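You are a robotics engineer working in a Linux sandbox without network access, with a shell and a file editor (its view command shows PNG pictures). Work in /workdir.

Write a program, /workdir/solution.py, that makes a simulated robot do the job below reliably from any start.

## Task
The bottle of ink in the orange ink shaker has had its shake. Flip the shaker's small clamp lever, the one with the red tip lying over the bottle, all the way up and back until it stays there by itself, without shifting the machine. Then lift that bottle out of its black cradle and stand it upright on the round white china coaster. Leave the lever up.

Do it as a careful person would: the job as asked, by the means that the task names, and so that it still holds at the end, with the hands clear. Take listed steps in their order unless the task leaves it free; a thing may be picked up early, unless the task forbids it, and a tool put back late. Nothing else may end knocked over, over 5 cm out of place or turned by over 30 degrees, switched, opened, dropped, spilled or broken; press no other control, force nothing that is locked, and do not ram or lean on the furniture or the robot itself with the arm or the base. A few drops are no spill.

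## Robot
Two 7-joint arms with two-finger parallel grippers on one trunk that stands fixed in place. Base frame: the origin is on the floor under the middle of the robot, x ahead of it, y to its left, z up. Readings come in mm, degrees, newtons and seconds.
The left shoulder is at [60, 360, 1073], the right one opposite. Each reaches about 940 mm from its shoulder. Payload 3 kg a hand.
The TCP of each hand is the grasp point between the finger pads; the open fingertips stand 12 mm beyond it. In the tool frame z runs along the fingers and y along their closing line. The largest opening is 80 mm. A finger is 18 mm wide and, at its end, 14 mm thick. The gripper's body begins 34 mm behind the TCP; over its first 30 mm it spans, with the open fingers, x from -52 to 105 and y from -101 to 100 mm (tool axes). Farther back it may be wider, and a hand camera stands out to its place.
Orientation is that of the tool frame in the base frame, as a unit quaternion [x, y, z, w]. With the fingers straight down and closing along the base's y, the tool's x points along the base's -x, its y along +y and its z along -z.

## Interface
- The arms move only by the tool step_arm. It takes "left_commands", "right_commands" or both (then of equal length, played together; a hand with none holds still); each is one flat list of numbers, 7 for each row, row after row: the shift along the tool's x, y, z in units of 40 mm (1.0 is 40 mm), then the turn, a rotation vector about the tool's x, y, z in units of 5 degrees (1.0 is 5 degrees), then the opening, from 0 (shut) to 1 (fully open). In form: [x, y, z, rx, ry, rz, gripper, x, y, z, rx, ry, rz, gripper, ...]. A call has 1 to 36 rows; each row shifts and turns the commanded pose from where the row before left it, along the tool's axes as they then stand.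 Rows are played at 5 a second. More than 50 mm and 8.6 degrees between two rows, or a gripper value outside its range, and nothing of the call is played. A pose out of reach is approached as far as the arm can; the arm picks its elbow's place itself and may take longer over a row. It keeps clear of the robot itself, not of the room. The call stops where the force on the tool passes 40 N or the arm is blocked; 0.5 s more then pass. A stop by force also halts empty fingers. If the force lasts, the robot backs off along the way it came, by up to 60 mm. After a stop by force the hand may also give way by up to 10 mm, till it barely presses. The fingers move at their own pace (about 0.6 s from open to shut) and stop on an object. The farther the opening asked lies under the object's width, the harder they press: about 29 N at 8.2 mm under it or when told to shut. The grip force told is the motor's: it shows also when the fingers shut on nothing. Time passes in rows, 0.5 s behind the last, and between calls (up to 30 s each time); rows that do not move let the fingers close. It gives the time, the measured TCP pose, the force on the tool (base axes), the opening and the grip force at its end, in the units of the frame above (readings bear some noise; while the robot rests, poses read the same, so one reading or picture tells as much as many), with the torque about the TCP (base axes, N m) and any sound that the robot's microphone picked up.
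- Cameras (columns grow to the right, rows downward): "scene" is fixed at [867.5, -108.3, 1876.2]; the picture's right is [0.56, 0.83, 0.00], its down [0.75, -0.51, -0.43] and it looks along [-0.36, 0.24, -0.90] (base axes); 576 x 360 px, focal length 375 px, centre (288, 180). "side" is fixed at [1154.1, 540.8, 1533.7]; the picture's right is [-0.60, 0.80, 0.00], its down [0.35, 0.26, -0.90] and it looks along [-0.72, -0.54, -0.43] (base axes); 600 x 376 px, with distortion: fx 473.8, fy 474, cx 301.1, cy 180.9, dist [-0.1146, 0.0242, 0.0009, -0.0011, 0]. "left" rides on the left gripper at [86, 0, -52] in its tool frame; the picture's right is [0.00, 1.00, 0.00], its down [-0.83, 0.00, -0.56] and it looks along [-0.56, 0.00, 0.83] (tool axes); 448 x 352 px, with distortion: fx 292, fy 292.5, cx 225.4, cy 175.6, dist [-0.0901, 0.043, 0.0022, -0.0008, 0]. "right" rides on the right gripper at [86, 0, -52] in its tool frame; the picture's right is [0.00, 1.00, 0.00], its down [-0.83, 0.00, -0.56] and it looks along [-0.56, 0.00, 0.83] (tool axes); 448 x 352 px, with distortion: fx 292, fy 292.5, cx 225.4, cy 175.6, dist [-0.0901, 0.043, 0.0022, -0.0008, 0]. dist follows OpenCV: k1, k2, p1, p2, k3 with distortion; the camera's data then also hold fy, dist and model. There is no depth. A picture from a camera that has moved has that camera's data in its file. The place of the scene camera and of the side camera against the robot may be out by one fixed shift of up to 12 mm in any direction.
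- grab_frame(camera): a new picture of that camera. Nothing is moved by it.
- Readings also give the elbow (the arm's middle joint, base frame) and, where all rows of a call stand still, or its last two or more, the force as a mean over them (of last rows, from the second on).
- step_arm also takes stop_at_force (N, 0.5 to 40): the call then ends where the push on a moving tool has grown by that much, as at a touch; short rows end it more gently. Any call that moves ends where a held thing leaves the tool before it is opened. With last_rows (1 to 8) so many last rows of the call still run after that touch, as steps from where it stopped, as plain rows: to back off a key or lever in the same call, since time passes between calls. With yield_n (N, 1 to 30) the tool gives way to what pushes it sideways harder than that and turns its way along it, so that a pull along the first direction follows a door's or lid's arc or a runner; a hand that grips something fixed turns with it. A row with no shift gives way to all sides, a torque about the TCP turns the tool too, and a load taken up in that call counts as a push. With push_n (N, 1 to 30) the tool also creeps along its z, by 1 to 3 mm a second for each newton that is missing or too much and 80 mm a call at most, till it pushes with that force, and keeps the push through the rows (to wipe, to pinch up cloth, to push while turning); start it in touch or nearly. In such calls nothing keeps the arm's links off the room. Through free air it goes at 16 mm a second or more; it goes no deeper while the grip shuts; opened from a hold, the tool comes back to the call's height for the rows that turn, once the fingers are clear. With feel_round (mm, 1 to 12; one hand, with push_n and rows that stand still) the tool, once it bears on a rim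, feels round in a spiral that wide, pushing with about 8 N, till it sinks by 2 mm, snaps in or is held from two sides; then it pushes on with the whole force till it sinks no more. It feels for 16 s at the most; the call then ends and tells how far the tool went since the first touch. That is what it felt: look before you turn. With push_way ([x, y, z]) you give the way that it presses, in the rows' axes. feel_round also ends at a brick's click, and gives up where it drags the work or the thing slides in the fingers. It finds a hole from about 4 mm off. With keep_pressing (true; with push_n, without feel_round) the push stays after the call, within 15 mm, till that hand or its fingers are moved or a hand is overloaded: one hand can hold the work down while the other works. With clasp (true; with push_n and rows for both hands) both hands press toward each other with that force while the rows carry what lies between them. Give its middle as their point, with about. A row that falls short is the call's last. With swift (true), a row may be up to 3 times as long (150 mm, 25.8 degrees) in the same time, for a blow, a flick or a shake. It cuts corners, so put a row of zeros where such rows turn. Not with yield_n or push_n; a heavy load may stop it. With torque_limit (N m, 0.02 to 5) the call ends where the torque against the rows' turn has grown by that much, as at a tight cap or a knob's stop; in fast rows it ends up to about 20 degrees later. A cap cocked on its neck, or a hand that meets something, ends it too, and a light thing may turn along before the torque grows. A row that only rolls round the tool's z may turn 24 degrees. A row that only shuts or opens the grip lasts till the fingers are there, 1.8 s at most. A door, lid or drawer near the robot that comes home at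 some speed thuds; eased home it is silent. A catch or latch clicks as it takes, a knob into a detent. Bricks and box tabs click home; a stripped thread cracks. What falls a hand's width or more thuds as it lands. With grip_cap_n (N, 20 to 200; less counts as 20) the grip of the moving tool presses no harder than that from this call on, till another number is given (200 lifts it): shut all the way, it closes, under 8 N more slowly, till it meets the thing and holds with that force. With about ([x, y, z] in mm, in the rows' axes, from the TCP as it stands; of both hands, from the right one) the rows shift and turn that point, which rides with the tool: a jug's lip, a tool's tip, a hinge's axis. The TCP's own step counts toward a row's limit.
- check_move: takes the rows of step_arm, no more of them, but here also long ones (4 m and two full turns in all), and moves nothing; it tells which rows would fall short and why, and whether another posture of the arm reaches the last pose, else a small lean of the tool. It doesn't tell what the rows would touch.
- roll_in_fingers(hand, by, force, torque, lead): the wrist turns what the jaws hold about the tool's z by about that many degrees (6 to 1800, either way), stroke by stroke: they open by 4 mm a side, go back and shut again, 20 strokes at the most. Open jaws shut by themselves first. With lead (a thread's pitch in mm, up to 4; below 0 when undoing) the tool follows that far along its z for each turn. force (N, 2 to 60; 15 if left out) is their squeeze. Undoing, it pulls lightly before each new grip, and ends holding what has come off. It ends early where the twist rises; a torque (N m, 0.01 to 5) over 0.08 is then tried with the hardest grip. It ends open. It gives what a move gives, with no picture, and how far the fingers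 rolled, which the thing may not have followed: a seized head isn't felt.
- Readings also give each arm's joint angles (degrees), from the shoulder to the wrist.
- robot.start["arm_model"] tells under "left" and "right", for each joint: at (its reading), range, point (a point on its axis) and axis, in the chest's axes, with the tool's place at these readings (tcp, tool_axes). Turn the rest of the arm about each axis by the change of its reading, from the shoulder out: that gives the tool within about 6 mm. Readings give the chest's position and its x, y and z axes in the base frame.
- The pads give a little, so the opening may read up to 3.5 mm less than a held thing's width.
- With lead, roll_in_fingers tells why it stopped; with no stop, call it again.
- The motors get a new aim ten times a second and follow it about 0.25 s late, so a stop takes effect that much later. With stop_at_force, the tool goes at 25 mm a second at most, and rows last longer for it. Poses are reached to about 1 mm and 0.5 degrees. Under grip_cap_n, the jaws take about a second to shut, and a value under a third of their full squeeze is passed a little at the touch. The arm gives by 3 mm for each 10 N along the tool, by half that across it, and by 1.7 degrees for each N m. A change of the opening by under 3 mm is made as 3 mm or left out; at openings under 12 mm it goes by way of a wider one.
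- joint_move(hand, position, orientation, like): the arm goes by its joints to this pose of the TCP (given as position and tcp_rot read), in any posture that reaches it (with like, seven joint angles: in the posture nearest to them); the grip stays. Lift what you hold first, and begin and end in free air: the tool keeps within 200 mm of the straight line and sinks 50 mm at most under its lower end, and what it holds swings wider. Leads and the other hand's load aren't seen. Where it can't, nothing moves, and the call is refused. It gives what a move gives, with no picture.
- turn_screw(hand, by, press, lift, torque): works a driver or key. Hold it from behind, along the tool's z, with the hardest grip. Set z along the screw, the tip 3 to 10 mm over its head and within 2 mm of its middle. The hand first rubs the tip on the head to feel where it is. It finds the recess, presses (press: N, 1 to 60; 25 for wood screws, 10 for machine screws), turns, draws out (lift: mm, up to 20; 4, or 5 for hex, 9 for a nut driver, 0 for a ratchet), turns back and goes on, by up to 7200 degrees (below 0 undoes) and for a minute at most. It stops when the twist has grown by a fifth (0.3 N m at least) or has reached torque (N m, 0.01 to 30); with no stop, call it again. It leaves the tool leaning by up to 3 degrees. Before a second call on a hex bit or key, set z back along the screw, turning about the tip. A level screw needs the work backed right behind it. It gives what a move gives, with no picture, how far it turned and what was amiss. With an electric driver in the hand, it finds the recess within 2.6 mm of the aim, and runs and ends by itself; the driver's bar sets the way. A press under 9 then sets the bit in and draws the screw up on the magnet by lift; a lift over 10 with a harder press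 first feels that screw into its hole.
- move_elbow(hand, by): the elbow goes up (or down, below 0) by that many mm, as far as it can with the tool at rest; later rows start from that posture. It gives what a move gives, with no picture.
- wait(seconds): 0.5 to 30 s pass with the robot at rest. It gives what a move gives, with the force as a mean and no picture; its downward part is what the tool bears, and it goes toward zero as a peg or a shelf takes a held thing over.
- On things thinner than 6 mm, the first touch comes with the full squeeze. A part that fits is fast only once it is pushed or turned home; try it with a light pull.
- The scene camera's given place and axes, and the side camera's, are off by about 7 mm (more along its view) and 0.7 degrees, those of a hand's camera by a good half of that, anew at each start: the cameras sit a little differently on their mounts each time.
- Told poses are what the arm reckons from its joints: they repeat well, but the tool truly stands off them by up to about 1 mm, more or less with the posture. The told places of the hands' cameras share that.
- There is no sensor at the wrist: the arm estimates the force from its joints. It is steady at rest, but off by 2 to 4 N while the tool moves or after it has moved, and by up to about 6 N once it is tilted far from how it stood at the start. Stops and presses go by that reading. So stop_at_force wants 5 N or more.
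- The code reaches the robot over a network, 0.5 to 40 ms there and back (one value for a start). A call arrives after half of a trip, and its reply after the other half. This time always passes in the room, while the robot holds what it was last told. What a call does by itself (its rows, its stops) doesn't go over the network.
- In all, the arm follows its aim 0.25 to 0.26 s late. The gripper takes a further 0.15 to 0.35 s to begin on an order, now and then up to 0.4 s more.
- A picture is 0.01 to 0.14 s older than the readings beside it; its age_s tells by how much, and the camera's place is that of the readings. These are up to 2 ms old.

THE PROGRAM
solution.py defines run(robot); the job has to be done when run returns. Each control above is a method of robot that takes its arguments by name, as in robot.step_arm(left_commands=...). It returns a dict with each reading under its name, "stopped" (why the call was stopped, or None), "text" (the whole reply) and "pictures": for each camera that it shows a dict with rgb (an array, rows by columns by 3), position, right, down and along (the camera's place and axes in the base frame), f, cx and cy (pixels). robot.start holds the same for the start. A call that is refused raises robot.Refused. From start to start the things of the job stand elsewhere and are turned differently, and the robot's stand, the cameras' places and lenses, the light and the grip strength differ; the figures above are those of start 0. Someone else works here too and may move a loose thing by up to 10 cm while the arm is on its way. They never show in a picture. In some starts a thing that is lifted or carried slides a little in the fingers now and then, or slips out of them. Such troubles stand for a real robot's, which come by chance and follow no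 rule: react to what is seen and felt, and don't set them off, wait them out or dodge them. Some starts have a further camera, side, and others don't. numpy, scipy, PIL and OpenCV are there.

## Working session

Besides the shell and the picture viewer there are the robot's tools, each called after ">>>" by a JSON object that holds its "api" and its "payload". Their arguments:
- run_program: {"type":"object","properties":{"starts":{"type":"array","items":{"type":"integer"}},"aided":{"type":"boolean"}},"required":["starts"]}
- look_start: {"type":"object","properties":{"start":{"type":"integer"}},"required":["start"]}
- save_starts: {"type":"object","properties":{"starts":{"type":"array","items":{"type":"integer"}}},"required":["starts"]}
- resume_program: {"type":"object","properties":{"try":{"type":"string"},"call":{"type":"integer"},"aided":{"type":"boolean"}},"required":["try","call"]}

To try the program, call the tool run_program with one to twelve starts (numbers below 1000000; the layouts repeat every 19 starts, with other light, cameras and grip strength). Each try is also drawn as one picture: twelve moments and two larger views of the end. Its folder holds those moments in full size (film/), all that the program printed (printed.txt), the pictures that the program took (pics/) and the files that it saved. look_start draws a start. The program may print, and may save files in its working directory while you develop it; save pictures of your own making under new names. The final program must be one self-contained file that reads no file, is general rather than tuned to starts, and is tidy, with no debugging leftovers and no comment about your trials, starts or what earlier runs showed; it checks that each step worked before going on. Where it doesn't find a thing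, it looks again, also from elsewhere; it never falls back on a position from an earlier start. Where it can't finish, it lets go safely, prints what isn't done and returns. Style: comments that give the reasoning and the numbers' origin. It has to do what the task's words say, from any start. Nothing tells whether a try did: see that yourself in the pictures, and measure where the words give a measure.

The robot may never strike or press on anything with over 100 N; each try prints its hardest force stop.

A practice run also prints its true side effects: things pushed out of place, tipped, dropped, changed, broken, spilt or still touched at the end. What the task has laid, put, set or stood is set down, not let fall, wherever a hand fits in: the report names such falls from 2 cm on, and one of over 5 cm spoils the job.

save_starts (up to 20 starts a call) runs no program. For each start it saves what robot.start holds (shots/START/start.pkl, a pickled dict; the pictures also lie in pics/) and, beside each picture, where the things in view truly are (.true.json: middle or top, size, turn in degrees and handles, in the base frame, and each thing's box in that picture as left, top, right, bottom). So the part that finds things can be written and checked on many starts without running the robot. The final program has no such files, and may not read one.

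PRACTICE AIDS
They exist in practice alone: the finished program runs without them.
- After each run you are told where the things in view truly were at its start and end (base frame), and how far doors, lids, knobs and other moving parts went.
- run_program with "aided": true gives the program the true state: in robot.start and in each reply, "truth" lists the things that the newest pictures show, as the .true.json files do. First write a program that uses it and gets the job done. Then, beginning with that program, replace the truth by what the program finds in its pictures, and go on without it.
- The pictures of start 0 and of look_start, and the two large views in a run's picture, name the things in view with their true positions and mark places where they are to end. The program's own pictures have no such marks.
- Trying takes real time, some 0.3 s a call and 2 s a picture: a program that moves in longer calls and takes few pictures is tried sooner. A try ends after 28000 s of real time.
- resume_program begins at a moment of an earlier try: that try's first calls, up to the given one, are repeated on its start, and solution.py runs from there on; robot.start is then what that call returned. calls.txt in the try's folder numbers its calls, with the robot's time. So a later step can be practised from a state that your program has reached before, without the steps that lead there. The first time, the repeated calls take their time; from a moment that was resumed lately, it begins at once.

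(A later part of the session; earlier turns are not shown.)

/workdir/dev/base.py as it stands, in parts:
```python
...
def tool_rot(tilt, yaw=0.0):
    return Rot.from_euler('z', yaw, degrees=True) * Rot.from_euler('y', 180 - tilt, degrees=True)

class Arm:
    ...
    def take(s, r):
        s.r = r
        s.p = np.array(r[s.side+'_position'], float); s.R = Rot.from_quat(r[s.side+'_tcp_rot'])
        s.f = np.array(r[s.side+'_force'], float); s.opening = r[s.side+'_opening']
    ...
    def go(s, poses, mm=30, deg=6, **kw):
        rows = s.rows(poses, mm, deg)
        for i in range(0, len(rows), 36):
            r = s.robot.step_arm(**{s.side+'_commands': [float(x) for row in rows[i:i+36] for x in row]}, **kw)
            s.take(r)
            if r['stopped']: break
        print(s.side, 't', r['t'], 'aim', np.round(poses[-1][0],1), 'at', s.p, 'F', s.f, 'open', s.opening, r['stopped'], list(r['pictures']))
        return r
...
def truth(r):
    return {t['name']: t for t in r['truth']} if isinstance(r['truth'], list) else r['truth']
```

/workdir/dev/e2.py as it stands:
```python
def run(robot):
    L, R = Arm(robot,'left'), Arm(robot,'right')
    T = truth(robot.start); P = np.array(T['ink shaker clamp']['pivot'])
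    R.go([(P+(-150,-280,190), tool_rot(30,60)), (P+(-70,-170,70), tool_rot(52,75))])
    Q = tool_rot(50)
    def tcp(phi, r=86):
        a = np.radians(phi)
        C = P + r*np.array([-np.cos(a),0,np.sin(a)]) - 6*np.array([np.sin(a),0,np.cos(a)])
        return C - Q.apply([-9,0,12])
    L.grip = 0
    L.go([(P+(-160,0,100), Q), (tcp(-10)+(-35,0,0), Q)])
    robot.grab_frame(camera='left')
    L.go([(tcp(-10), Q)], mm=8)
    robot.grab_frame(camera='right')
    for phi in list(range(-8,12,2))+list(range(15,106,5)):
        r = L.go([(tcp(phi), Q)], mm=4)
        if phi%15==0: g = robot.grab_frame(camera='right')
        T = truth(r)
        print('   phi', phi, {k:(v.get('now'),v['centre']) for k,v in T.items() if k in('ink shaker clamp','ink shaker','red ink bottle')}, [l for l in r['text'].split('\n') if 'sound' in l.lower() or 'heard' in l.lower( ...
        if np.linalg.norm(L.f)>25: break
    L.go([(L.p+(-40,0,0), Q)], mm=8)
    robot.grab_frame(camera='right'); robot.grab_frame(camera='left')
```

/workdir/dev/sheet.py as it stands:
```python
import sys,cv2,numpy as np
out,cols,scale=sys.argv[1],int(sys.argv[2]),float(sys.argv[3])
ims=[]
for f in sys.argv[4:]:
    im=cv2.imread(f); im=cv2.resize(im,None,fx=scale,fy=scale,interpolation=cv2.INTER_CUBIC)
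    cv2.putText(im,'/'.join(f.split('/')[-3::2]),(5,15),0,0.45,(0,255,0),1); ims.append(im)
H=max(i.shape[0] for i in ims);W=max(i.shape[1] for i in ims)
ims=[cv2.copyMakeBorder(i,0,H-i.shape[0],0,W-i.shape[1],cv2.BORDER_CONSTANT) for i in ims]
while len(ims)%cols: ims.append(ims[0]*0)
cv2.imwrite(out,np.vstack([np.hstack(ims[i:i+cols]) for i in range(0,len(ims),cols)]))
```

```bash
cd /workdir; cut -c1-250 runs/003_start0/printed.txt | sed 's/ink shaker //g; s/red ink //g'; python3 dev/sheet.py v/a.png 4 1 runs/003_start0/pics/0[0-9][1-9]_right.png runs/003_start0/pics/0[1-9]0_right.png
```

```text
right t 4.5 aim [ 706.  -40. 1133.] at [ 706.4  -40.  1133.1] F [-1.3  2.4 -0.1] open 80.0 None []
left t 8.3 aim [ 642.4  130.  1043. ] at [ 643.2  129.8 1042.9] F [-0.4  0.8  1.4] open 0.0 None []
left t 9.8 aim [ 677.4  130.  1043. ] at [ 677.   130.8 1042.6] F [-2.3 -1.   1.5] open 0.0 None []
left t 10.6 aim [ 676.7  130.  1045.9] at [ 676.1  130.  1046.4] F [-2.2 -0.3  0.3] open 0.0 None []
   phi -8 {'clamp': (-2.5, [718.0, 130.0, 1065.0]), 'bottle': (None, [736.0, 130.0, 1014.0]), 'ink shaker': (None, [736.0, 130.0, 922.0])} [] [-27.2, 14.7, 47.7, 119.6, -91.2, 21.9, 96.0]
left t 11.3 aim [ 676.1  130.  1048.9] at [ 676.2  129.9 1048.2] F [-1.9  1.   0.4] open 0.0 None []
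   phi -6 {'clamp': (-2.5, [718.0, 130.0, 1065.0]), 'bottle': (None, [736.0, 130.0, 1014.0]), 'ink shaker': (None, [736.0, 130.0, 922.0])} [] [-27.2, 14.4, 47.7, 119.7, -91.4, 21.6, 95.6]
left t 12.0 aim [ 675.7  130.  1051.8] at [ 675.3  129.8 1049.5] F [-4.8  0.4 -8. ] open 0.0 None []
   phi -4 {'clamp': (-2.6, [718.0, 130.0, 1065.0]), 'bottle': (None, [736.0, 130.0, 1014.0]), 'ink shaker': (None, [736.0, 130.0, 922.0])} [] [-27.1, 14.1, 47.8, 119.8, -90.7, 22.0, 95.3]
left t 12.9 aim [ 675.3  130.  1054.8] at [ 674.8  130.3 1051.2] F [ -8.8  -0.7 -17.1] open 0.0 None []
   phi -2 {'clamp': (-3.2, [718.0, 130.0, 1066.0]), 'bottle': (None, [736.0, 130.0, 1014.0]), 'ink shaker': (None, [736.0, 130.0, 922.0])} [] [-27.3, 13.7, 47.9, 119.9, -89.8, 21.8, 94.6]
left t 13.8 aim [ 675.   130.  1057.8] at [ 674.6  130.4 1058. ] F [ -7.   -1.5 -16.4] open 0.0 None []
   phi 0 {'clamp': (-7.0, [719.0, 130.0, 1069.0]), 'bottle': (None, [736.0, 130.0, 1014.0]), 'ink shaker': (None, [736.0, 130.0, 922.0])} [] [-27.9, 13.0, 48.1, 120.0, -87.9, 20.5, 92.9]
left t 14.6 aim [ 674.9  130.  1060.8] at [ 674.8  129.9 1060.4] F [ -6.3   0.7 -15.9] open 0.0 None []
   phi 2 {'clamp': (-8.1, [719.0, 130.0, 1070.0]), 'bottle': (None, [736.0, 130.0, 1014.0]), 'ink shaker': (None, [736.0, 130.0, 922.0])} [] [-27.7, 12.6, 48.1, 120.0, -88.2, 21.1, 93.4]
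left t 15.3 aim [ 674.8  130.  1063.8] at [ 674.8  130.  1063.6] F [ -5.6   0.1 -17. ] open 0.0 None []
   phi 4 {'clamp': (-9.9, [719.0, 130.0, 1072.0]), 'bottle': (None, [736.0, 130.0, 1014.0]), 'ink shaker': (None, [736.0, 130.0, 922.0])} [] [-27.8, 12.2, 48.2, 120.0, -87.1, 21.0, 92.6]
left t 16.0 aim [ 674.9  130.  1066.8] at [ 674.7  129.8 1067.7] F [ -7.3  -1.2 -17.9] open 0.0 None []
   phi 6 {'clamp': (-11.7, [719.0, 130.0, 1074.0]), 'bottle': (None, [736.0, 130.0, 1014.0]), 'ink shaker': (None, [736.0, 130.0, 922.0])} [] [-28.0, 11.7, 48.3, 120.1, -86.2, 20.7, 91.8]
left t 16.7 aim [ 675.   130.  1069.8] at [ 675.   129.3 1071.2] F [ -7.2   0.4 -13.1] open 0.0 None []
   phi 8 {'clamp': (-13.8, [720.0, 130.0, 1076.0]), 'bottle': (None, [736.0, 130.0, 1014.0]), 'ink shaker': (None, [736.0, 130.0, 922.0])} [] [-28.3, 11.4, 48.5, 120.0, -84.4, 20.6, 90.2]
left t 17.4 aim [ 675.3  130.  1072.8] at [ 675.2  130.1 1072.7] F [ -6.5   0.  -13.8] open 0.0 None []
   phi 10 {'clamp': (-14.5, [720.0, 130.0, 1077.0]), 'bottle': (None, [736.0, 130.0, 1014.0]), 'ink shaker': (None, [736.0, 130.0, 922.0])} [] [-28.4, 11.2, 48.5, 120.0, -84.1, 20.5, 89.9]
left t 18.4 aim [ 676.4  130.  1080.3] at [ 676.6  130.2 1080.4] F [ -6.4  -0.2 -12.6] open 0.0 None []
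   phi 15 {'clamp': (-19.0, [721.0, 130.0, 1081.0]), 'bottle': (None, [736.0, 130.0, 1014.0]), 'ink shaker': (None, [736.0, 130.0, 922.0])} [] [-28.8, 10.5, 48.8, 119.9, -81.6, 20.2, 87.7]
left t 19.4 aim [ 678.2  130.  1087.6] at [ 678.3  130.3 1088.4] F [-6.3 -1.8 -9.3] open 0.0 None []
   phi 20 {'clamp': (-23.5, [723.0, 130.0, 1085.0]), 'bottle': (None, [736.0, 130.0, 1014.0]), 'ink shaker': (None, [736.0, 130.0, 922.0])} [] [-29.0, 10.0, 48.9, 119.6, -80.2, 19.8, 86.4]
left t 20.3 aim [ 680.5  130.  1094.7] at [ 680.6  130.3 1094. ] F [ -9.7   0.1 -13.8] open 0.0 None []
   phi 25 {'clamp': (-26.7, [724.0, 130.0, 1088.0]), 'bottle': (None, [736.0, 130.0, 1014.0]), 'ink shaker': (None, [736.0, 130.0, 922.0])} [] [-29.2, 9.7, 49.3, 119.2, -77.7, 20.4, 84.3]
left t 21.4 aim [ 683.5  130.  1101.6] at [ 683.7  130.1 1101. ] F [ -8.2   1.2 -13.3] open 0.0 None []
   phi 30 {'clamp': (-31.2, [726.0, 130.0, 1092.0]), 'bottle': (None, [736.0, 130.0, 1014.0]), 'ink shaker': (None, [736.0, 130.0, 922.0])} [] [-29.3, 9.6, 49.5, 118.5, -75.7, 20.7, 82.3]
left t 22.5 aim [ 687.1  130.  1108.2] at [ 687.2  130.1 1108.5] F [ -7.8   1.2 -12.3] open 0.0 None []
   phi 35 {'clamp': (-35.9, [729.0, 130.0, 1096.0]), 'bottle': (None, [736.0, 130.0, 1014.0]), 'ink shaker': (None, [736.0, 130.0, 922.0])} [] [-29.7, 9.5, 49.7, 117.9, -73.9, 20.2, 80.1]
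left t 23.4 aim [ 691.3  130.  1114.5] at [ 691.1  129.9 1114.5] F [ -9.4  -0.4 -14.1] open 0.0 None []
   phi 40 {'clamp': (-39.9, [731.0, 130.0, 1099.0]), 'bottle': (None, [736.0, 130.0, 1014.0]), 'ink shaker': (None, [736.0, 130.0, 922.0])} [] [-32.4, 10.3, 52.9, 117.1, -73.0, 21.6, 78.3]
left t 24.4 aim [ 696.   130.  1120.4] at [ 693.4  128.3 1122. ] F [-11.9   0.   -8.8] open 0.0 None []
   phi 45 {'clamp': (-44.6, [734.0, 130.0, 1103.0]), 'bottle': (None, [736.0, 130.0, 1014.0]), 'ink shaker': (None, [736.0, 130.0, 922.0])} [] [-32.6, 10.3, 53.3, 116.4, -71.2, 21.6, 76.6]
left t 25.5 aim [ 701.1  130.  1125.8] at [ 700.3  130.5 1124.9] F [-13.9  -0.2 -11.1] open 0.0 None []
   phi 50 {'clamp': (-49.4, [738.0, 130.0, 1106.0]), 'bottle': (None, [736.0, 130.0, 1014.0]), 'ink shaker': (None, [736.0, 130.0, 922.0])} [] [-32.1, 11.3, 52.9, 115.0, -71.5, 22.6, 76.2]
left t 26.6 aim [ 706.8  130.  1130.8] at [ 706.7  129.2 1132.8] F [-16.7  -0.3  -9.6] open 0.0 None []
   phi 55 {'clamp': (-53.4, [744.0, 130.0, 1110.0]), 'bottle': (None, [738.0, 130.0, 1015.0]), 'ink shaker': (None, [737.0, 130.0, 924.0])} [] [-31.8, 12.1, 53.1, 113.5, -70.3, 23.4, 74.5]
left t 27.5 aim [ 712.8  130.  1135.3] at [ 712.6  130.6 1134.8] F [-15.7   0.   -6.5] open 0.0 None []
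   phi 60 {'clamp': (-54.1, [749.0, 130.0, 1112.0]), 'bottle': (None, [740.0, 130.0, 1017.0]), 'ink shaker': (None, [738.0, 130.0, 926.0])} [] [-31.8, 13.2, 53.2, 112.4, -69.2, 24.2, 72.7]
left t 28.6 aim [ 719.2  130.  1139.2] at [ 719.9  130.1 1140.6] F [-15.9  -0.1  -8.2] open 0.0 None []
   phi 65 {'clamp': (-54.1, [757.0, 130.0, 1115.0]), 'bottle': (None, [745.0, 130.0, 1020.0]), 'ink shaker': (None, [739.0, 130.0, 929.0])} [] [-30.9, 14.2, 52.8, 110.7, -69.5, 25.5, 72.3]
left t 29.6 aim [ 726.   130.  1142.6] at [ 725.3  129.5 1142.3] F [-15.6   1.2  -6.1] open 0.0 None []
   phi 70 {'clamp': (-54.2, [762.0, 130.0, 1117.0]), 'bottle': (None, [748.0, 130.0, 1022.0]), 'ink shaker': (None, [740.0, 130.0, 931.0])} [] [-30.6, 15.4, 52.7, 109.5, -69.5, 25.4, 71.3]
left t 30.7 aim [ 733.   130.  1145.3] at [ 733.3  129.3 1145. ] F [-16.1   0.8  -6.9] open 0.0 None []
   phi 75 {'clamp': (-54.3, [769.0, 130.0, 1119.0]), 'bottle': (None, [752.0, 130.0, 1024.0]), 'ink shaker': (None, [742.0, 130.0, 934.0])} [] [-29.9, 16.8, 52.4, 107.8, -69.4, 26.2, 70.3]
left t 31.6 aim [ 740.2  130.  1147.5] at [ 740.3  130.5 1148.2] F [-15.7   0.8  -6.5] open 0.0 None []
   phi 80 {'clamp': (-54.3, [775.0, 130.0, 1120.0]), 'bottle': (None, [756.0, 130.0, 1027.0]), 'ink shaker': (None, [743.0, 130.0, 936.0])} [] [-29.4, 18.0, 52.3, 106.2, -68.7, 27.5, 69.1]
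left t 32.5 aim [ 747.5  130.  1149. ] at [ 747.   129.5 1150.4] F [-16.5  -0.3  -5.7] open 0.0 None []
   phi 85 {'clamp': (-54.4, [781.0, 130.0, 1122.0]), 'bottle': (None, [760.0, 130.0, 1029.0]), 'ink shaker': (None, [745.0, 130.0, 938.0])} [] [-28.6, 19.2, 52.0, 104.6, -68.9, 28.3, 68.4]
left t 33.6 aim [ 755.   130.  1149.8] at [ 755.5  130.9 1149.7] F [-17.2  -0.5  -4.6] open 0.0 None []
   phi 90 {'clamp': (-54.4, [788.0, 130.0, 1123.0]), 'bottle': (None, [764.0, 130.0, 1031.0]), 'ink shaker': (None, [746.0, 130.0, 941.0])} [] [-27.5, 20.8, 51.1, 103.0, -70.2, 28.6, 68.4]
left t 35.0 aim [ 762.5  130.  1150. ] at [ 762.6  129.3 1150.7] F [-18.4   0.4  -5.6] open 0.0 None []
   phi 95 {'clamp': (-54.5, [794.0, 130.0, 1124.0]), 'bottle': (None, [768.0, 130.0, 1032.0]), 'ink shaker': (None, [748.0, 130.0, 943.0])} [] [-26.8, 22.2, 50.8, 101.3, -69.9, 29.2, 67.7]
left t 35.9 aim [ 770.   130.  1149.6] at [ 769.6  130.4 1148.7] F [-17.1   0.1  -5.2] open 0.0 None []
   phi 100 {'clamp': (-54.6, [799.0, 130.0, 1125.0]), 'bottle': (None, [771.0, 130.0, 1034.0]), 'ink shaker': (None, [749.0, 130.0, 945.0])} [] [-25.9, 23.6, 50.2, 99.9, -70.4, 29.8, 67.0]
left t 36.9 aim [ 777.5  130.  1148.4] at [ 778.1  130.3 1148.9] F [-17.7   0.3  -4.6] open 0.0 None []
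   phi 105 {'clamp': (-54.6, [807.0, 130.0, 1126.0]), 'bottle': (None, [777.0, 130.0, 1035.0]), 'ink shaker': (None, [751.0, 130.0, 948.0])} [] [-24.8, 25.2, 49.7, 97.8, -70.4, 30.9, 66.2]
left t 38.4 aim [ 738.1  130.3 1148.9] at [ 738.   130.7 1147.4] F [-16.4  -1.   -6.6] open 0.0 None []
```

View /workdir/v/a.png

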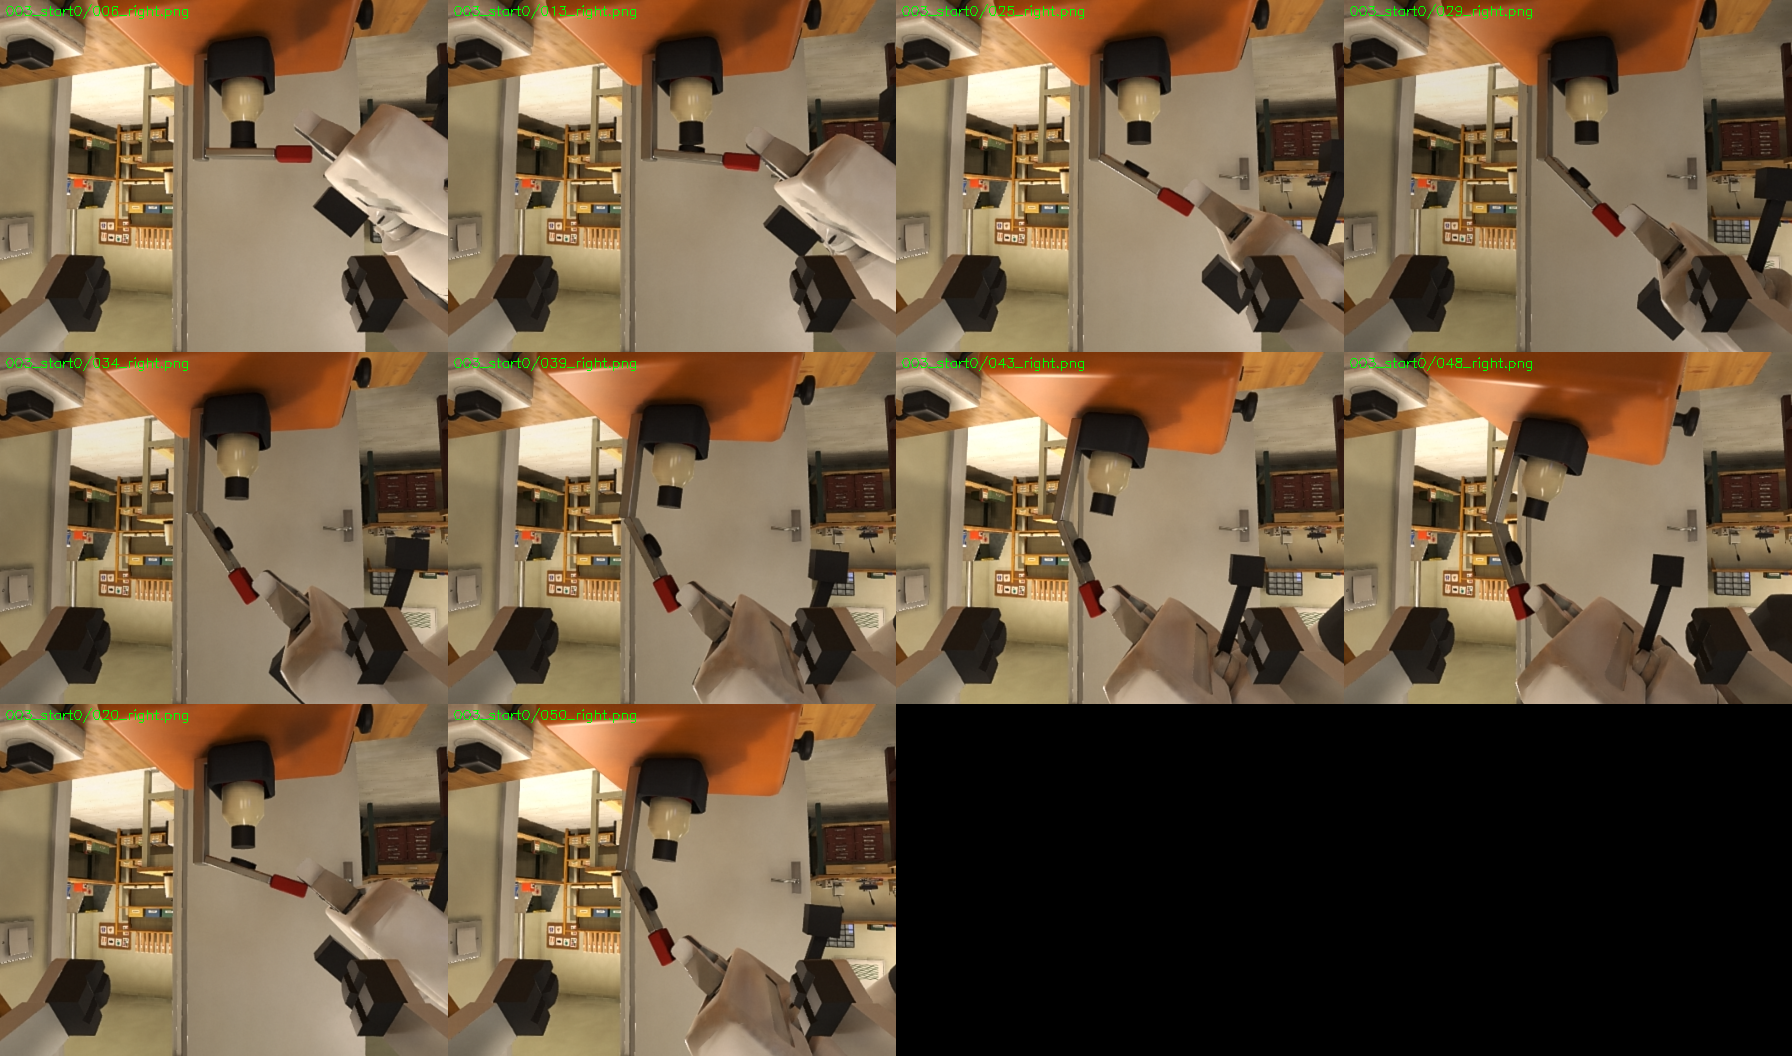

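```bash
cd /workdir; cat > dev/e3.py <<'E'
def short(r):
    T = truth(r)
    return {k[-7:]:(v.get('now'),v['centre']) for k,v in T.items() if k in('ink shaker clamp','ink shaker','red ink bottle')}
def run(robot):
    L, R = Arm(robot,'left'), Arm(robot,'right')
    T = truth(robot.start); P = np.array(T['ink shaker clamp']['pivot'])
    B = np.array([P[0]-40, P[1], 965.])
    QR = tool_rot(52,80)
    hold = B+(-55,-66,0) - QR.apply([9,0,12])
    R.grip=0
    R.go([(hold+(-30,-120,200), tool_rot(30,45)), (hold+(0,-20,50), QR), (hold+(0,0,5), QR)])
    print(R.r['right_joint angles'])
    Q = tool_rot(50,-12)
    def tcp(phi, r=86):
        a = np.radians(phi)
        C = P + r*np.array([-np.cos(a),0,np.sin(a)]) - 6*np.array([np.sin(a),0,np.cos(a)])
        return C - Q.apply([-9,0,12])
    r = robot.step_arm(right_commands=[0,0,0,0,0,0,0]*8, push_n=25, keep_pressing=True, push_way=list(QR.inv().apply([0,0,-1.])))
    print(r['text']); R.take(r)
    L.grip = 0
    L.go([(P+(-160,0,100), Q), (tcp(-10)+(-35,0,0), Q)])
    robot.grab_frame(camera='left')
    L.go([(tcp(-10), Q)], mm=8)
    print(L.r['text'])
    robot.grab_frame(camera='right'); robot.grab_frame(camera='scene'); robot.grab_frame(camera='side')
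    for phi in list(range(0,100,10))+[95,98,100,102,104,106]:
        r = L.go([(tcp(phi), Q)], mm=4)
        print('   phi', phi, short(r), r['right_force'], r['right_position'], [l for l in r['text'].split('\n') if not l.startswith(('left','right','chest','t:'))], r['left_joint angles'])
        if phi in (30,60,80):
            r=robot.step_arm(left_commands=[0,0,0,0,0,0,0]*3); L.take(r); print('   still', L.p, L.f)
            r=L.go([(tcp(phi-12), Q)], mm=4); r=robot.wait(seconds=2); print('    back', short(r))
            robot.grab_frame(camera='right')
        if np.linalg.norm(L.f)>30: break
    r=L.go([(L.p+(-40,0,0), Q)], mm=8)
    print(short(robot.wait(seconds=2)))
    robot.grab_frame(camera='right'); robot.grab_frame(camera='left')
    R.take(L.r); R.go([(R.p+(0,-10,40),QR)])
E
cat dev/base.py dev/e3.py > solution.py
```

```text
(no output)
```

>>> {"api": "run_program", "payload": {"starts": [0], "aided": true}}

```text
start 0: the program ran to its end; ended at 54 s after 41 calls; force stops 0; side effects: none; picture: runs/004_start0/film.png
truly, at the start (base frame, mm): ink shaker clamp middle [718.0, 130.0, 1065.0], turned to -2.5 degrees (shut -100.0, open 0.0); red ink bottle middle [736.0, 130.0, 1014.0], turned 90.0 degrees; china coaster middle [703.0, -87.0, 884.0], turned 110.0 degrees
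truly, at the end (base frame, mm): ink shaker clamp middle [794.0, 133.0, 1120.0], turned to -100.0 degrees (shut -100.0, open 0.0); red ink bottle middle [745.0, 137.0, 1014.0], turned 85.0 degrees; china coaster middle [703.0, -87.0, 884.0], turned 110.0 degrees; ink shaker cradle middle [758.0, 136.0, 992.0], slid to 0.0 (shut -6.0, open 6.0); ink shaker middle [745.0, 137.0, 922.0], turned -95.0 degrees; fish lino block middle [826.0, -130.0, 882.0], turned -87.0 degrees; teal ink bottle middle [956.0, -65.0, 921.0], turned -90.0 degrees; ink shaker cord middle [973.0, 117.0, 895.0]; ink shaker plug middle [996.0, 130.0, 923.0], turned 90.0 degrees; blue brayer middle [728.0, -311.0, 900.0], turned -90.0 degrees; blue brayer roller middle [816.0, -310.0, 902.0], turned to -0.6 degrees (shut 0.0, open 360.0); round brush middle [1111.0, 9.0, 985.0], turned 90.0 degrees; round brush middle [1114.0, -44.0, 993.0], turned 90.0 degrees; sap green pigment jar middle [1139.0, 145.0, 933.0], turned -68.0 degrees
truly, parts that move: ink shaker clamp turns from -100 (shut) to 0 (open) degrees: -2.5 at the start, -100 to -2.5 on the way, -100 at the end; ink shaker cradle slides from -6 (shut) to 6 (open) mm: -0 at the start, -0.4 to 2.5 on the way, 0 at the end; ink shaker power switch turns from 0 (shut) to 90 (open) degrees: 0 at the start, 0 to 0 on the way, 0 at the end; inking bench left drawer slides from 0 (shut) to 360 (open) mm: 0 at the start, 0 to 0 on the way, 0 at the end; blue brayer roller turns from 0 (shut) to 360 (open) degrees: -0.6 at the start, -0.6 to -0.6 on the way, -0.6 at the end
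tle': (None, [736.0, 130.0, 1014.0]), ' shaker': (None, [736.0, 130.0, 922.0])} [-1.7, 3.1, 24.3] [681.4, 59.6, 979.5] [] [-41.3, 28.0, 65.8, 104.7, -72.2, 24.3, 56.2]
left t 45.4 aim [ 762.9  133.1 1150. ] at [ 761.9  132.2 1151.1] F [-19.1   0.3   2.6] open 0.0 None []
   phi 95 {'r clamp': (-94.7, [780.0, 130.0, 1120.0]), ' bottle': (None, [736.0, 130.0, 1014.0]), ' shaker': (None, [736.0, 130.0, 922.0])} [-1.7, 3.1, 23.9] [681.4, 59.7, 979.5] [] [-39.6, 29.9, 64.5, 102.3, -72.4, 25.0, 54.8]
left t 46.4 aim [ 767.4  133.1 1149.8] at [ 768.5  134.9 1150.4] F [-18.1   0.6   4.5] open 0.0 None []
   phi 98 {'r clamp': (-98.9, [784.0, 129.0, 1120.0]), ' bottle': (None, [736.0, 129.0, 1014.0]), ' shaker': (None, [736.0, 130.0, 922.0])} [-1.7, 3.1, 23.5] [681.4, 59.7, 979.5] [] [-38.8, 30.9, 63.8, 101.1, -72.5, 25.2, 54.2]
left t 47.1 aim [ 770.4  133.1 1149.6] at [ 769.8  133.2 1149.5] F [-19.7   0.5   4.6] open 0.0 None []
   phi 100 {'r clamp': (-100.0, [786.0, 129.0, 1120.0]), ' bottle': (None, [736.0, 129.0, 1014.0]), ' shaker': (None, [736.0, 130.0, 922.0])} [-1.7, 3.2, 24.0] [681.3, 59.8, 979.5] [] [-38.4, 31.5, 63.9, 100.6, -71.9, 26.0, 53.4]
left t 47.8 aim [ 773.4  133.1 1149.2] at [ 770.3  130.9 1150.6] F [-27.1  -0.5   4.9] open 0.0 None []
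   phi 102 {'r clamp': (-100.0, [786.0, 130.0, 1120.0]), ' bottle': (None, [736.0, 130.0, 1014.0]), ' shaker': (None, [736.0, 130.0, 922.0])} [-1.5, 3.1, 23.7] [681.0, 59.7, 979.5] [] [-38.0, 31.6, 63.7, 100.3, -72.0, 26.0, 53.3]
left t 48.7 aim [ 776.3  133.1 1148.7] at [ 778.8  134.4 1148.2] F [-21.7   2.5   3.9] open 0.0 None []
   phi 104 {'r clamp': (-100.0, [794.0, 133.0, 1120.0]), ' bottle': (None, [745.0, 137.0, 1014.0]), ' shaker': (None, [745.0, 137.0, 922.0])} [-1.1, 3.1, 22.7] [681.2, 59.8, 979.5] [] [-37.0, 32.9, 62.8, 98.8, -72.3, 26.1, 52.7]
left t 49.4 aim [ 779.3  133.1 1148.1] at [ 778.5  134.  1147.2] F [-23.6   1.5   4.1] open 0.0 None []
   phi 106 {'r clamp': (-100.0, [794.0, 133.0, 1120.0]), ' bottle': (None, [745.0, 137.0, 1014.0]), ' shaker': (None, [745.0, 137.0, 922.0])} [-0.6, 3.1, 24.9] [680.8, 59.6, 979.5] [] [-36.6, 32.7, 62.3, 98.8, -72.9, 26.1, 53.6]
left t 50.9 aim [ 738.5  134.  1147.2] at [ 746.   135.5 1144.1] F [-0.8 -0.4  0.4] open 0.0 None []
{'r clamp': (-100.0, [794.0, 133.0, 1120.0]), ' bottle': (None, [745.0, 137.0, 1014.0]), ' shaker': (None, [745.0, 137.0, 922.0])}
right t 54.4 aim [ 681.9   50.2 1019.7] at [ 680.2   50.7 1003.6] F [-0.8  3.1 -0.8] open 0.0 None []
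```

```bash
cd /workdir; cut -c1-260 runs/004_start0/printed.txt | sed 's/(None, //g; s/\.0,/,/g' | grep -v '^chest\|elbow\|moment\|tcp_rot' | head -75; ls runs/004_start0/pics/*.png | xargs -n1 basename | tr '\n' ' '; python3 dev/sheet.py v/a.png 3 1 $(ls runs/004_start0/pics/*.png | grep -v 000_)
```

```text
right t 4.3 aim [680.3  60.1 984.5] at [679.5  60.3 984.6] F [-0.8  3.   0.8] open 0.0 None []
[14.3, 32, 18.7, 97.9, 64.2, 32.7, -103.0]
t: 6.5
left_position: [480.3, 326.8, 1350.1]
left_force: [-0.8, -2.2, 1.1]
left_mean force: [-0.66, -2.03, 0.97]
left_opening: 80.0
left_gripper_force: 0.1
left_joint angles: [-0.2, -19.1, 3.5, 97.4, 1.1, 101.7, 3.3]
right_position: [682.1, 59.9, 979.5]
right_force: [-1.1, 3.5, 25.0]
right_mean force: [-1.28, 3.45, 18.73]
right_still pressing with: 25
right_opening: 0.0
right_gripper_force: 22.4
right_joint angles: [13.7, 32.9, 19.4, 97.5, 65.3, 32, -105.0]
right joints allow a turn about the tool's z of: [220, -180.0]
left t 10.4 aim [ 642.7  133.1 1043. ] at [ 642.6  132.6 1043.4] F [-3.4  0.7 -0.4] open 0.0 None []
left t 11.9 aim [ 677.7  133.1 1043. ] at [ 677.2  133.  1043. ] F [-2.3  0.4  1.1] open 0.0 None []
t: 11.9
left_position: [677.2, 133, 1043.0]
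left_force: [-2.3, 0.4, 1.1]
left_opening: 0.0
left_gripper_force: 22.6
left_joint angles: [-41.5, 22.4, 60.3, 118.9, -100.2, 16.2, 88.4]
right_position: [682.1, 59.9, 979.5]
right_force: [-1.4, 3.8, 25.0]
right_still pressing with: 25
right_opening: 0.0
right_gripper_force: 22.9
right_joint angles: [13.7, 32.9, 19.4, 97.5, 65.3, 32, -105.0]
left joints allow a turn about the tool's z of: [300, -30.0]
left t 13.2 aim [ 675.3  133.1 1057.8] at [ 676.3  135.4 1051. ] F [ -3.7   3.6 -17.6] open 0.0 None []
   phi 0 {'r clamp': (-3, [718, 128, 1065.0]), ' bottle': [736, 128, 1014.0]), ' shaker': [736, 130, 922.0])} [-1.4, 3.9, 24.8] [682.4, 60.2, 979.5] [] [-42.7, 21, 60.8, 119.4, -96.4, 14.9, 85.3]
left t 15.0 aim [ 675.6  133.1 1072.8] at [ 676.8  134.9 1073.8] F [  2.8   7.2 -16.2] open 0.0 None []
   phi 10 {'r clamp': (-15.8, [720, 127, 1078.0]), ' bottle': [736, 127, 1014.0]), ' shaker': [736, 130, 922.0])} [-1.5, 3.7, 25.5] [682.6, 60.2, 979.5] [] [-44.4, 17.9, 62.4, 119.7, -90.1, 13.8, 81.1]
left t 16.3 aim [ 678.5  133.1 1087.6] at [ 677.   132.8 1088.5] F [ -1.6   6.5 -13. ] open 0.0 None []
   phi 20 {'r clamp': (-23.3, [723, 128, 1085.0]), ' bottle': [736, 128, 1014.0]), ' shaker': [736, 130, 922.0])} [-1.3, 3.5, 24.5] [682.4, 60.1, 979.5] [] [-45.9, 16.3, 64, 119.8, -84.2, 13.5, 76.0]
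left t 17.6 aim [ 683.9  133.1 1101.6] at [ 681.2  130.7 1103.2] F [ -9.3   4.3 -11.3] open 0.0 None []
   phi 30 {'r clamp': (-31.3, [726, 129, 1092.0]), ' bottle': [736, 129, 1014.0]), ' shaker': [736, 130, 922.0])} [-1.4, 3.5, 24.5] [682.1, 60.1, 979.5] [] [-47.1, 15.9, 65.5, 119.2, -79.6, 13.2, 71.5]
   still [ 681.3  130.7 1103.3] [ -9.2   4.4 -11. ]
left t 20.2 aim [ 677.7  133.1 1084.7] at [ 679.3  131.8 1088.2] F [-3.9  0.7  1. ] open 0.0 None []
    back {'r clamp': (-31.4, [726, 130, 1092.0]), ' bottle': [736, 130, 1014.0]), ' shaker': [736, 130, 922.0])}
left t 24.9 aim [ 691.6  133.1 1114.5] at [ 690.5  132.6 1109.1] F [ -6.   -1.3 -13. ] open 0.0 None []
   phi 40 {'r clamp': (-38.3, [730, 130, 1098.0]), ' bottle': [736, 131, 1014.0]), ' shaker': [736, 130, 922.0])} [-1.9, 3.2, 25.3] [682.3, 60, 979.5] [] [-47.5, 17.7, 66.8, 117.7, -76.7, 15.6, 67.7]
left t 26.6 aim [ 701.5  133.1 1125.8] at [ 699.   132.8 1127.3] F [-14.4   0.3 -11.9] open 0.0 None []
   phi 50 {'r clamp': (-49.5, [738, 130, 1106.0]), ' bottle': [736, 130, 1014.0]), ' shaker': [736, 130, 922.0])} [-1.9, 3.3, 24.7] [682, 60, 979.5] [] [-48.3, 18.2, 68.2, 116, -73, 16.6, 63.8]
left t 28.1 aim [ 713.2  133.1 1135.3] at [ 711.7  132.3 1136.4] F [-16.2   0.1 -10. ] open 0.0 None []
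   phi 60 {'r clamp': (-59.9, [747, 130, 1113.0]), ' bottle': [736, 130, 1014.0]), ' shaker': [736, 130, 922.0])} [-1.7, 3.2, 25.1] [681.8, 60.1, 979.5] [] [-47.7, 21.2, 68.8, 113.2, -73, 18.9, 61.0]
   still [ 712.1  132.2 1136.4] [-16.3   0.   -9.1]
left t 30.7 aim [ 699.3  133.1 1123.7] at [ 704.5  134.6 1126.9] F [-1.8  0.9  1.7] open 0.0 None []
    back {'r clamp': (-60.2, [747, 130, 1113.0]), ' bottle': [736, 130, 1014.0]), ' shaker': [736, 130, 922.0])}
left t 35.1 aim [ 726.3  133.1 1142.6] at [ 720.8  130.5 1139.7] F [-19.4   0.8  -7.8] open 0.0 None []
   phi 70 {'r clamp': (-66.1, [752, 130, 1115.0]), ' bottle': [736, 130, 1014.0]), ' shaker': [736, 130, 922.0])} [-1.9, 3.1, 24.8] [681.7, 59.9, 979.5] [] [-45.6, 22.6, 67.7, 111.1, -71.8, 20.9, 59.4]
left t 36.9 aim [ 740.5  133.1 1147.5] at [ 740.2  132.5 1150.3] F [-19.7   1.4  -2.6] open 0.0 None []
   phi 80 {'r clamp': (-80.4, [766, 130, 1120.0]), ' bottle': [736, 130, 1014.0]), ' shaker': [736, 130, 922.0])} [-1.8, 3.1, 24.1] [681.6, 60, 979.5] [] [-43.3, 25.8, 66.6, 107, -70.8, 22.8, 56.3]
   still [ 740.3  132.6 1150.3] [-19.3   1.3  -2.5]
left t 39.5 aim [ 723.6  133.1 1141.3] at [ 728.7  136.3 1141.5] F [-2.   0.7  0.7] open 0.0 None []
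    back {'r clamp': (-80.5, [766, 130, 1120.0]), ' bottle': [736, 130, 1014.0]), ' shaker': [736, 130, 922.0])}
left t 44.1 aim [ 755.3  133.1 1149.8] at [ 749.6  129.7 1150.2] F [-17.8   0.2   1.1] open 0.0 None []
   phi 90 {'r clamp': (-86.6, [772, 130, 1120.0]), ' bottle': [736, 130, 1014.0]), ' shaker': [736, 130, 922.0])} [-1.7, 3.1, 24.3] [681.4, 59.6, 979.5] [] [-41.3, 28, 65.8, 104.7, -72.2, 24.3, 56.2]
left t 45.4 aim [ 762.9  133.1 1150. ] at [ 761.9  132.2 1151.1] F [-19.1   0.3   2.6] open 0.0 None []
   phi 95 {'r clamp': (-94.7, [780, 130, 1120.0]), ' bottle': [736, 130, 1014.0]), ' shaker': [736, 130, 922.0])} [-1.7, 3.1, 23.9] [681.4, 59.7, 979.5] [] [-39.6, 29.9, 64.5, 102.3, -72.4, 25, 54.8]
left t 46.4 aim [ 767.4  133.1 1149.8] at [ 768.5  134.9 1150.4] F [-18.1   0.6   4.5] open 0.0 None []
   phi 98 {'r clamp': (-98.9, [784, 129, 1120.0]), ' bottle': [736, 129, 1014.0]), ' shaker': [736, 130, 922.0])} [-1.7, 3.1, 23.5] [681.4, 59.7, 979.5] [] [-38.8, 30.9, 63.8, 101.1, -72.5, 25.2, 54.2]
left t 47.1 aim [ 770.4  133.1 1149.6] at [ 769.8  133.2 1149.5] F [-19.7   0.5   4.6] open 0.0 None []
   phi 100 {'r clamp': (-100, [786, 129, 1120.0]), ' bottle': [736, 129, 1014.0]), ' shaker': [736, 130, 922.0])} [-1.7, 3.2, 24.0] [681.3, 59.8, 979.5] [] [-38.4, 31.5, 63.9, 100.6, -71.9, 26, 53.4]
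left t 47.8 aim [ 773.4  133.1 1149.2] at [ 770.3  130.9 1150.6] F [-27.1  -0.5   4.9] open 0.0 None []
   phi 102 {'r clamp': (-100, [786, 130, 1120.0]), ' bottle': [736, 130, 1014.0]), ' shaker': [736, 130, 922.0])} [-1.5, 3.1, 23.7] [681, 59.7, 979.5] [] [-38, 31.6, 63.7, 100.3, -72, 26, 53.3]
left t 48.7 aim [ 776.3  133.1 1148.7] at [ 778.8  134.4 1148.2] F [-21.7   2.5   3.9] open 0.0 None []
   phi 104 {'r clamp': (-100, [794, 133, 1120.0]), ' bottle': [745, 137, 1014.0]), ' shaker': [745, 137, 922.0])} [-1.1, 3.1, 22.7] [681.2, 59.8, 979.5] [] [-37, 32.9, 62.8, 98.8, -72.3, 26.1, 52.7]
left t 49.4 aim [ 779.3  133.1 1148.1] at [ 778.5  134.  1147.2] F [-23.6   1.5   4.1] open 0.0 None []
   phi 106 {'r clamp': (-100, [794, 133, 1120.0]), ' bottle': [745, 137, 1014.0]), ' shaker': [745, 137, 922.0])} [-0.6, 3.1, 24.9] [680.8, 59.6, 979.5] [] [-36.6, 32.7, 62.3, 98.8, -72.9, 26.1, 53.6]
left t 50.9 aim [ 738.5  134.  1147.2] at [ 746.   135.5 1144.1] F [-0.8 -0.4  0.4] open 0.0 None []
{'r clamp': (-100, [794, 133, 1120.0]), ' bottle': [745, 137, 1014.0]), ' shaker': [745, 137, 922.0])}
000_left.png 000_right.png 000_scene.png 000_side.png 005_left.png 008_right.png 009_scene.png 010_side.png 020_right.png 029_right.png 036_right.png 048_right.png 049_left.png 
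```

View /workdir/v/a.png

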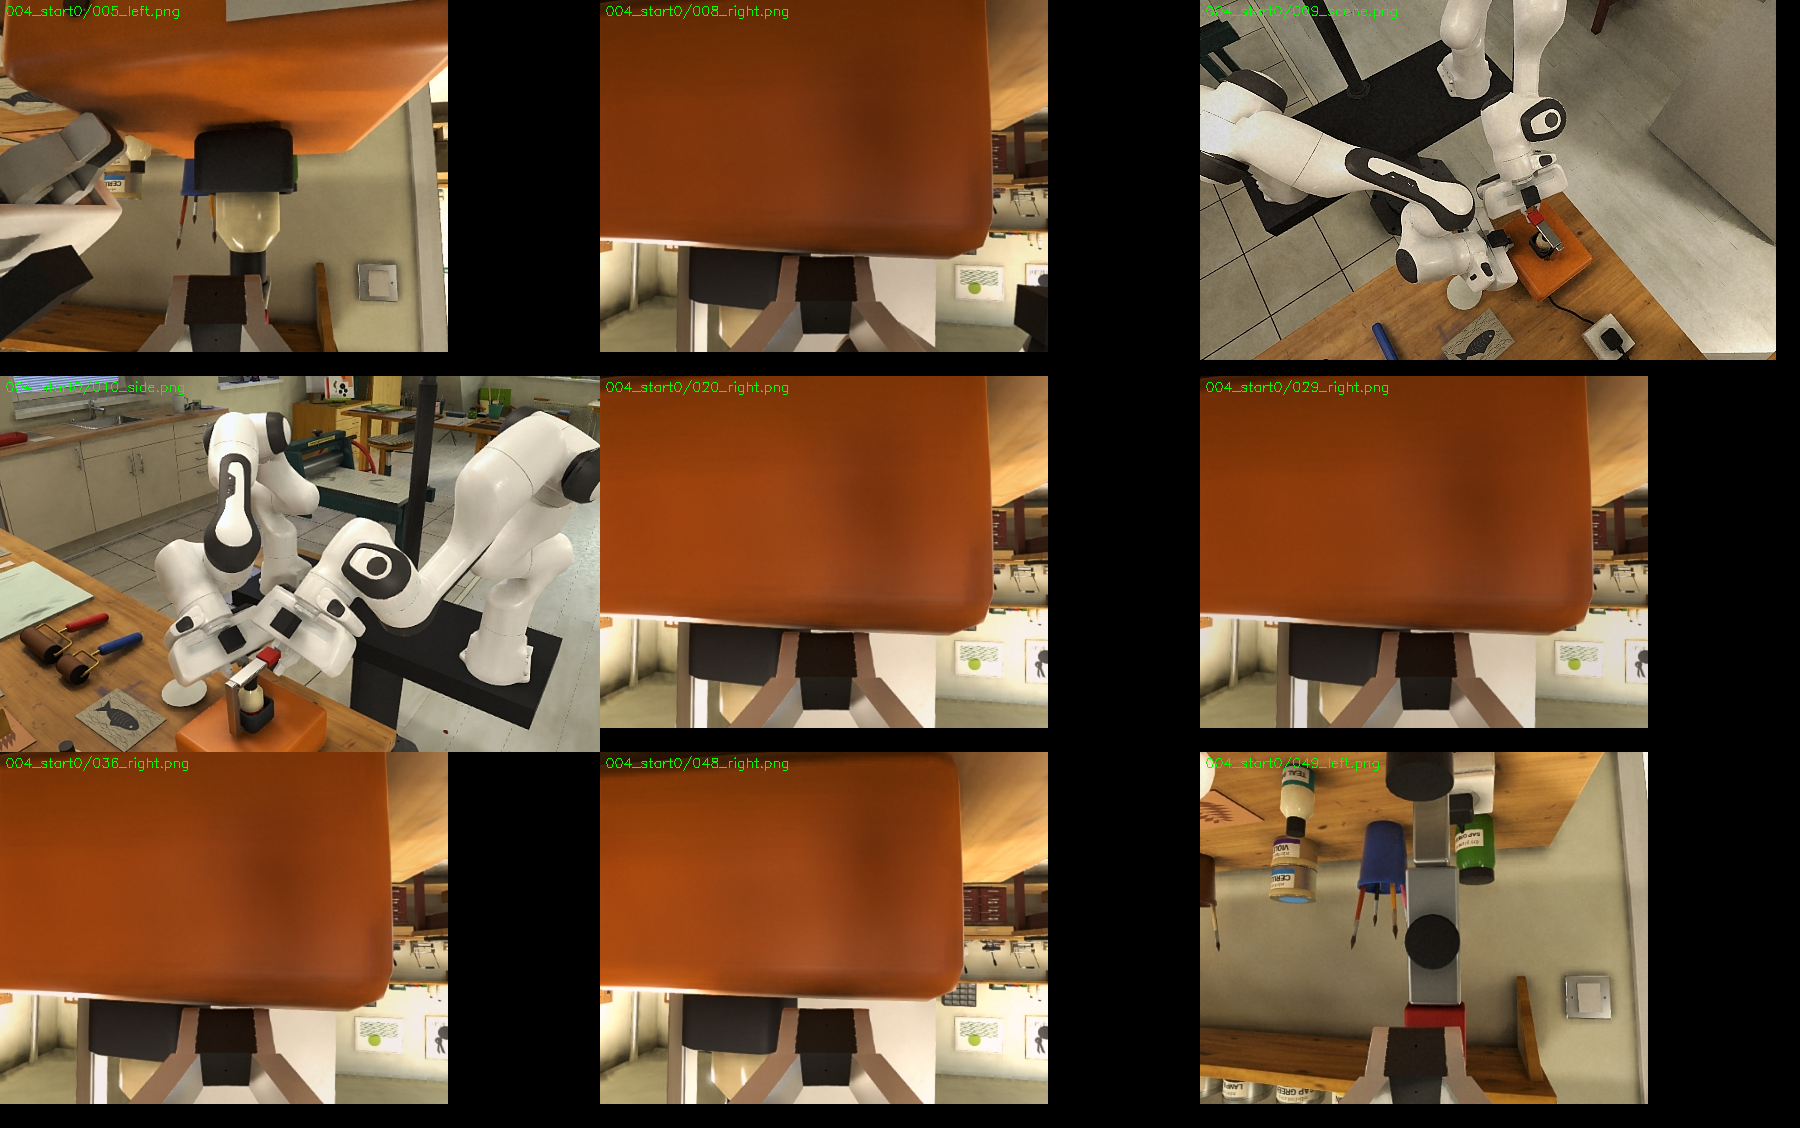

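```bash
cd /workdir; cat > dev/base.py <<'E'
import numpy as np, cv2, pickle
from scipy.spatial.transform import Rotation as Rot

def tool_rot(tilt, yaw=0.0):
    return Rot.from_euler('z', yaw, degrees=True) * Rot.from_euler('y', 180 - tilt, degrees=True)

class Arm:
    def __init__(s, robot, side):
        s.robot, s.side = robot, side
        s.take(robot.start); s.sync(); s.grip = s.opening/80 if s.opening<79 else 1.0
    def sync(s): s.cp, s.cR = s.p, s.R
    def take(s, r):
        s.r = r
        s.p = np.array(r[s.side+'_position'], float); s.R = Rot.from_quat(r[s.side+'_tcp_rot'])
        s.f = np.array(r.get(s.side+'_mean force', r[s.side+'_force']), float); s.opening = r[s.side+'_opening']
    def rows(s, poses, mm, deg):
        p, R, out = s.cp, s.cR, []
        for q, Q in poses:
            q = np.array(q, float)
            rv = (R.inv()*Q).as_rotvec()
            n = max(1, int(np.ceil(max(np.linalg.norm(q-p)/mm, np.degrees(np.linalg.norm(rv))/deg))))
            for i in range(n):
                Ri = R*Rot.from_rotvec(rv*i/n)
                out.append([*(Ri.inv().apply((q-p)/n)/40), *(np.degrees(rv)/n/5), s.grip])
            p, R = q, Q
        return out
    def go(s, poses, mm=30, deg=6, still=0, quiet=False, **kw):
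        rows = s.rows(poses, mm, deg) + [[0,0,0,0,0,0,s.grip]]*still
        s.cp, s.cR = np.array(poses[-1][0],float), poses[-1][1]
        for i in range(0, len(rows), 36):
            r = s.robot.step_arm(**{s.side+'_commands': [float(x) for row in rows[i:i+36] for x in row]}, **kw)
            s.take(r)
            if r['stopped']: s.sync(); break
        if not quiet: print(s.side, 't', r['t'], 'aim', np.round(poses[-1][0],1), 'at', s.p, 'F', s.f, 'open', s.opening, r['stopped'], extra(r), np.round(r[s.side+'_joint angles']))
        return r
    def set_grip(s, mm, n=1, **kw):
        s.grip = mm/80
        r = s.robot.step_arm(**{s.side+'_commands': [0,0,0,0,0,0,s.grip]*n}, **kw); s.take(r)
        print(s.side, 'grip', mm, 'open', s.opening, r[s.side+'_gripper_force'], 'F', s.f, s.p, extra(r))
        return r
def truth(r):
    return {t['name']: t for t in r['truth']} if isinstance(r['truth'], list) else r['truth']
def extra(r):
    return [l for l in r['text'].split('\n') if not l.startswith(('left_','right_','chest','t:','left joints','right joints'))]
def short(r):
    T = truth(r)
    return {k[-7:]:(v.get('now',v.get('tilt')),v['centre']) for k,v in T.items() if k in('ink shaker clamp','ink shaker','red ink bottle')}
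E
cat > dev/e4.py <<'E'
def run(robot):
    L, R = Arm(robot,'left'), Arm(robot,'right')
    T = truth(robot.start); P = np.array(T['ink shaker clamp']['pivot'])
    B = np.array([P[0]-40, P[1], 965.])
    QR = tool_rot(54,85)
    hold = B+(-62,-55,0) - QR.apply([9,0,12])
    R.grip=0
    R.go([(hold+(-30,-120,200), tool_rot(30,45)), (hold+(0,-20,50), QR), (hold+(0,0,4), QR)])
    Q = tool_rot(48,-5)
    def tcp(phi, r=88):
        a = np.radians(phi)
        C = P + r*np.array([-np.cos(a),0,np.sin(a)]) - 6*np.array([np.sin(a),0,np.cos(a)])
        return C - Q.apply([-9,0,12])
    r = robot.step_arm(right_commands=[0,0,0,0,0,0,0]*8, push_n=30, keep_pressing=True, push_way=list(QR.inv().apply([0,0,-1.])))
    R.take(r); print('hold', R.p, r['right_force'], extra(r))
    L.grip = 0
    L.go([(P+(-160,0,100), Q), (tcp(-10)+(-35,0,0), Q)])
    L.go([(tcp(-10), Q)], mm=8)
    f0 = L.f; last=-10; fs=[]
    for phi in [2,10,20,30,45,60,75,85,92,95,97,99,100,101,102,103,104,105,106]:
        r = L.go([(tcp(a), Q) for a in np.arange(last+1,phi+1,1)[::-2][::-1]], mm=4, still=2, quiet=True); last=phi
        a=np.radians(phi); fn=-(L.f-f0)@np.array([np.sin(a),0,np.cos(a)])
        print('   phi', phi, 'fn %.1f'%fn, np.round(L.f-f0,1), np.round(L.p-L.cp,1), short(r), r['right_force'], extra(r), r['stopped'])
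        if phi>=97 and fn>np.median(fs[-4:])+4 or r['stopped']: break
        if phi<=97: fs.append(fn)
    r=L.go([(L.p+(-40,0,0), Q)], mm=8)
    R.take(L.r); R.sync(); R.go([(R.p+(0,-10,40),QR)]); R.sync(); R.grip=1
    R.go([(hold+(-50,-150,150), tool_rot(40,60)), ((450,-420,1250), tool_rot(10,20))])
    G = tool_rot(35,0)
    g = B+(0,0,56)
    L.grip=60/80
    L.go([(g+G.apply([0,0,-80]), G)])
    robot.grab_frame(camera='left')
    L.go([(g, G)], mm=10)
    robot.grab_frame(camera='left')
    r=L.set_grip(0); print(short(r))
    r=L.go([(g+(0,0,42), G)], mm=6); print(short(r))
    r=robot.grab_frame(camera='left')
    r=robot.grab_frame(camera='scene')
    C = np.array(truth(r).get('china coaster',T['china coaster'])['centre']); print('coaster', C, T['china coaster']['centre'])
    yaw = np.degrees(np.arctan2(C[1]-360, C[0]-60))*0.8
    G2 = tool_rot(35,yaw)
    top = np.array([C[0],C[1],888+48.])
    r=L.go([(g+(-50,0,42),G),((top[0],top[1],g[2]+42),G2)], mm=20); print(short(r))
    r=L.go([(top+(0,0,15),G2)], mm=20); print(short(r))
    robot.grab_frame(camera='left')
    r=L.go([(top+(0,0,-5),G2)], mm=1.5, stop_at_force=6); print(short(r))
    r=L.set_grip(60); print(short(r))
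    r=L.go([(L.p+G2.apply([0,0,-90]),G2)], mm=15); print(short(r))
    robot.grab_frame(camera='left')
E
cat dev/base.py dev/e4.py > solution.py
```

```text
(no output)
```

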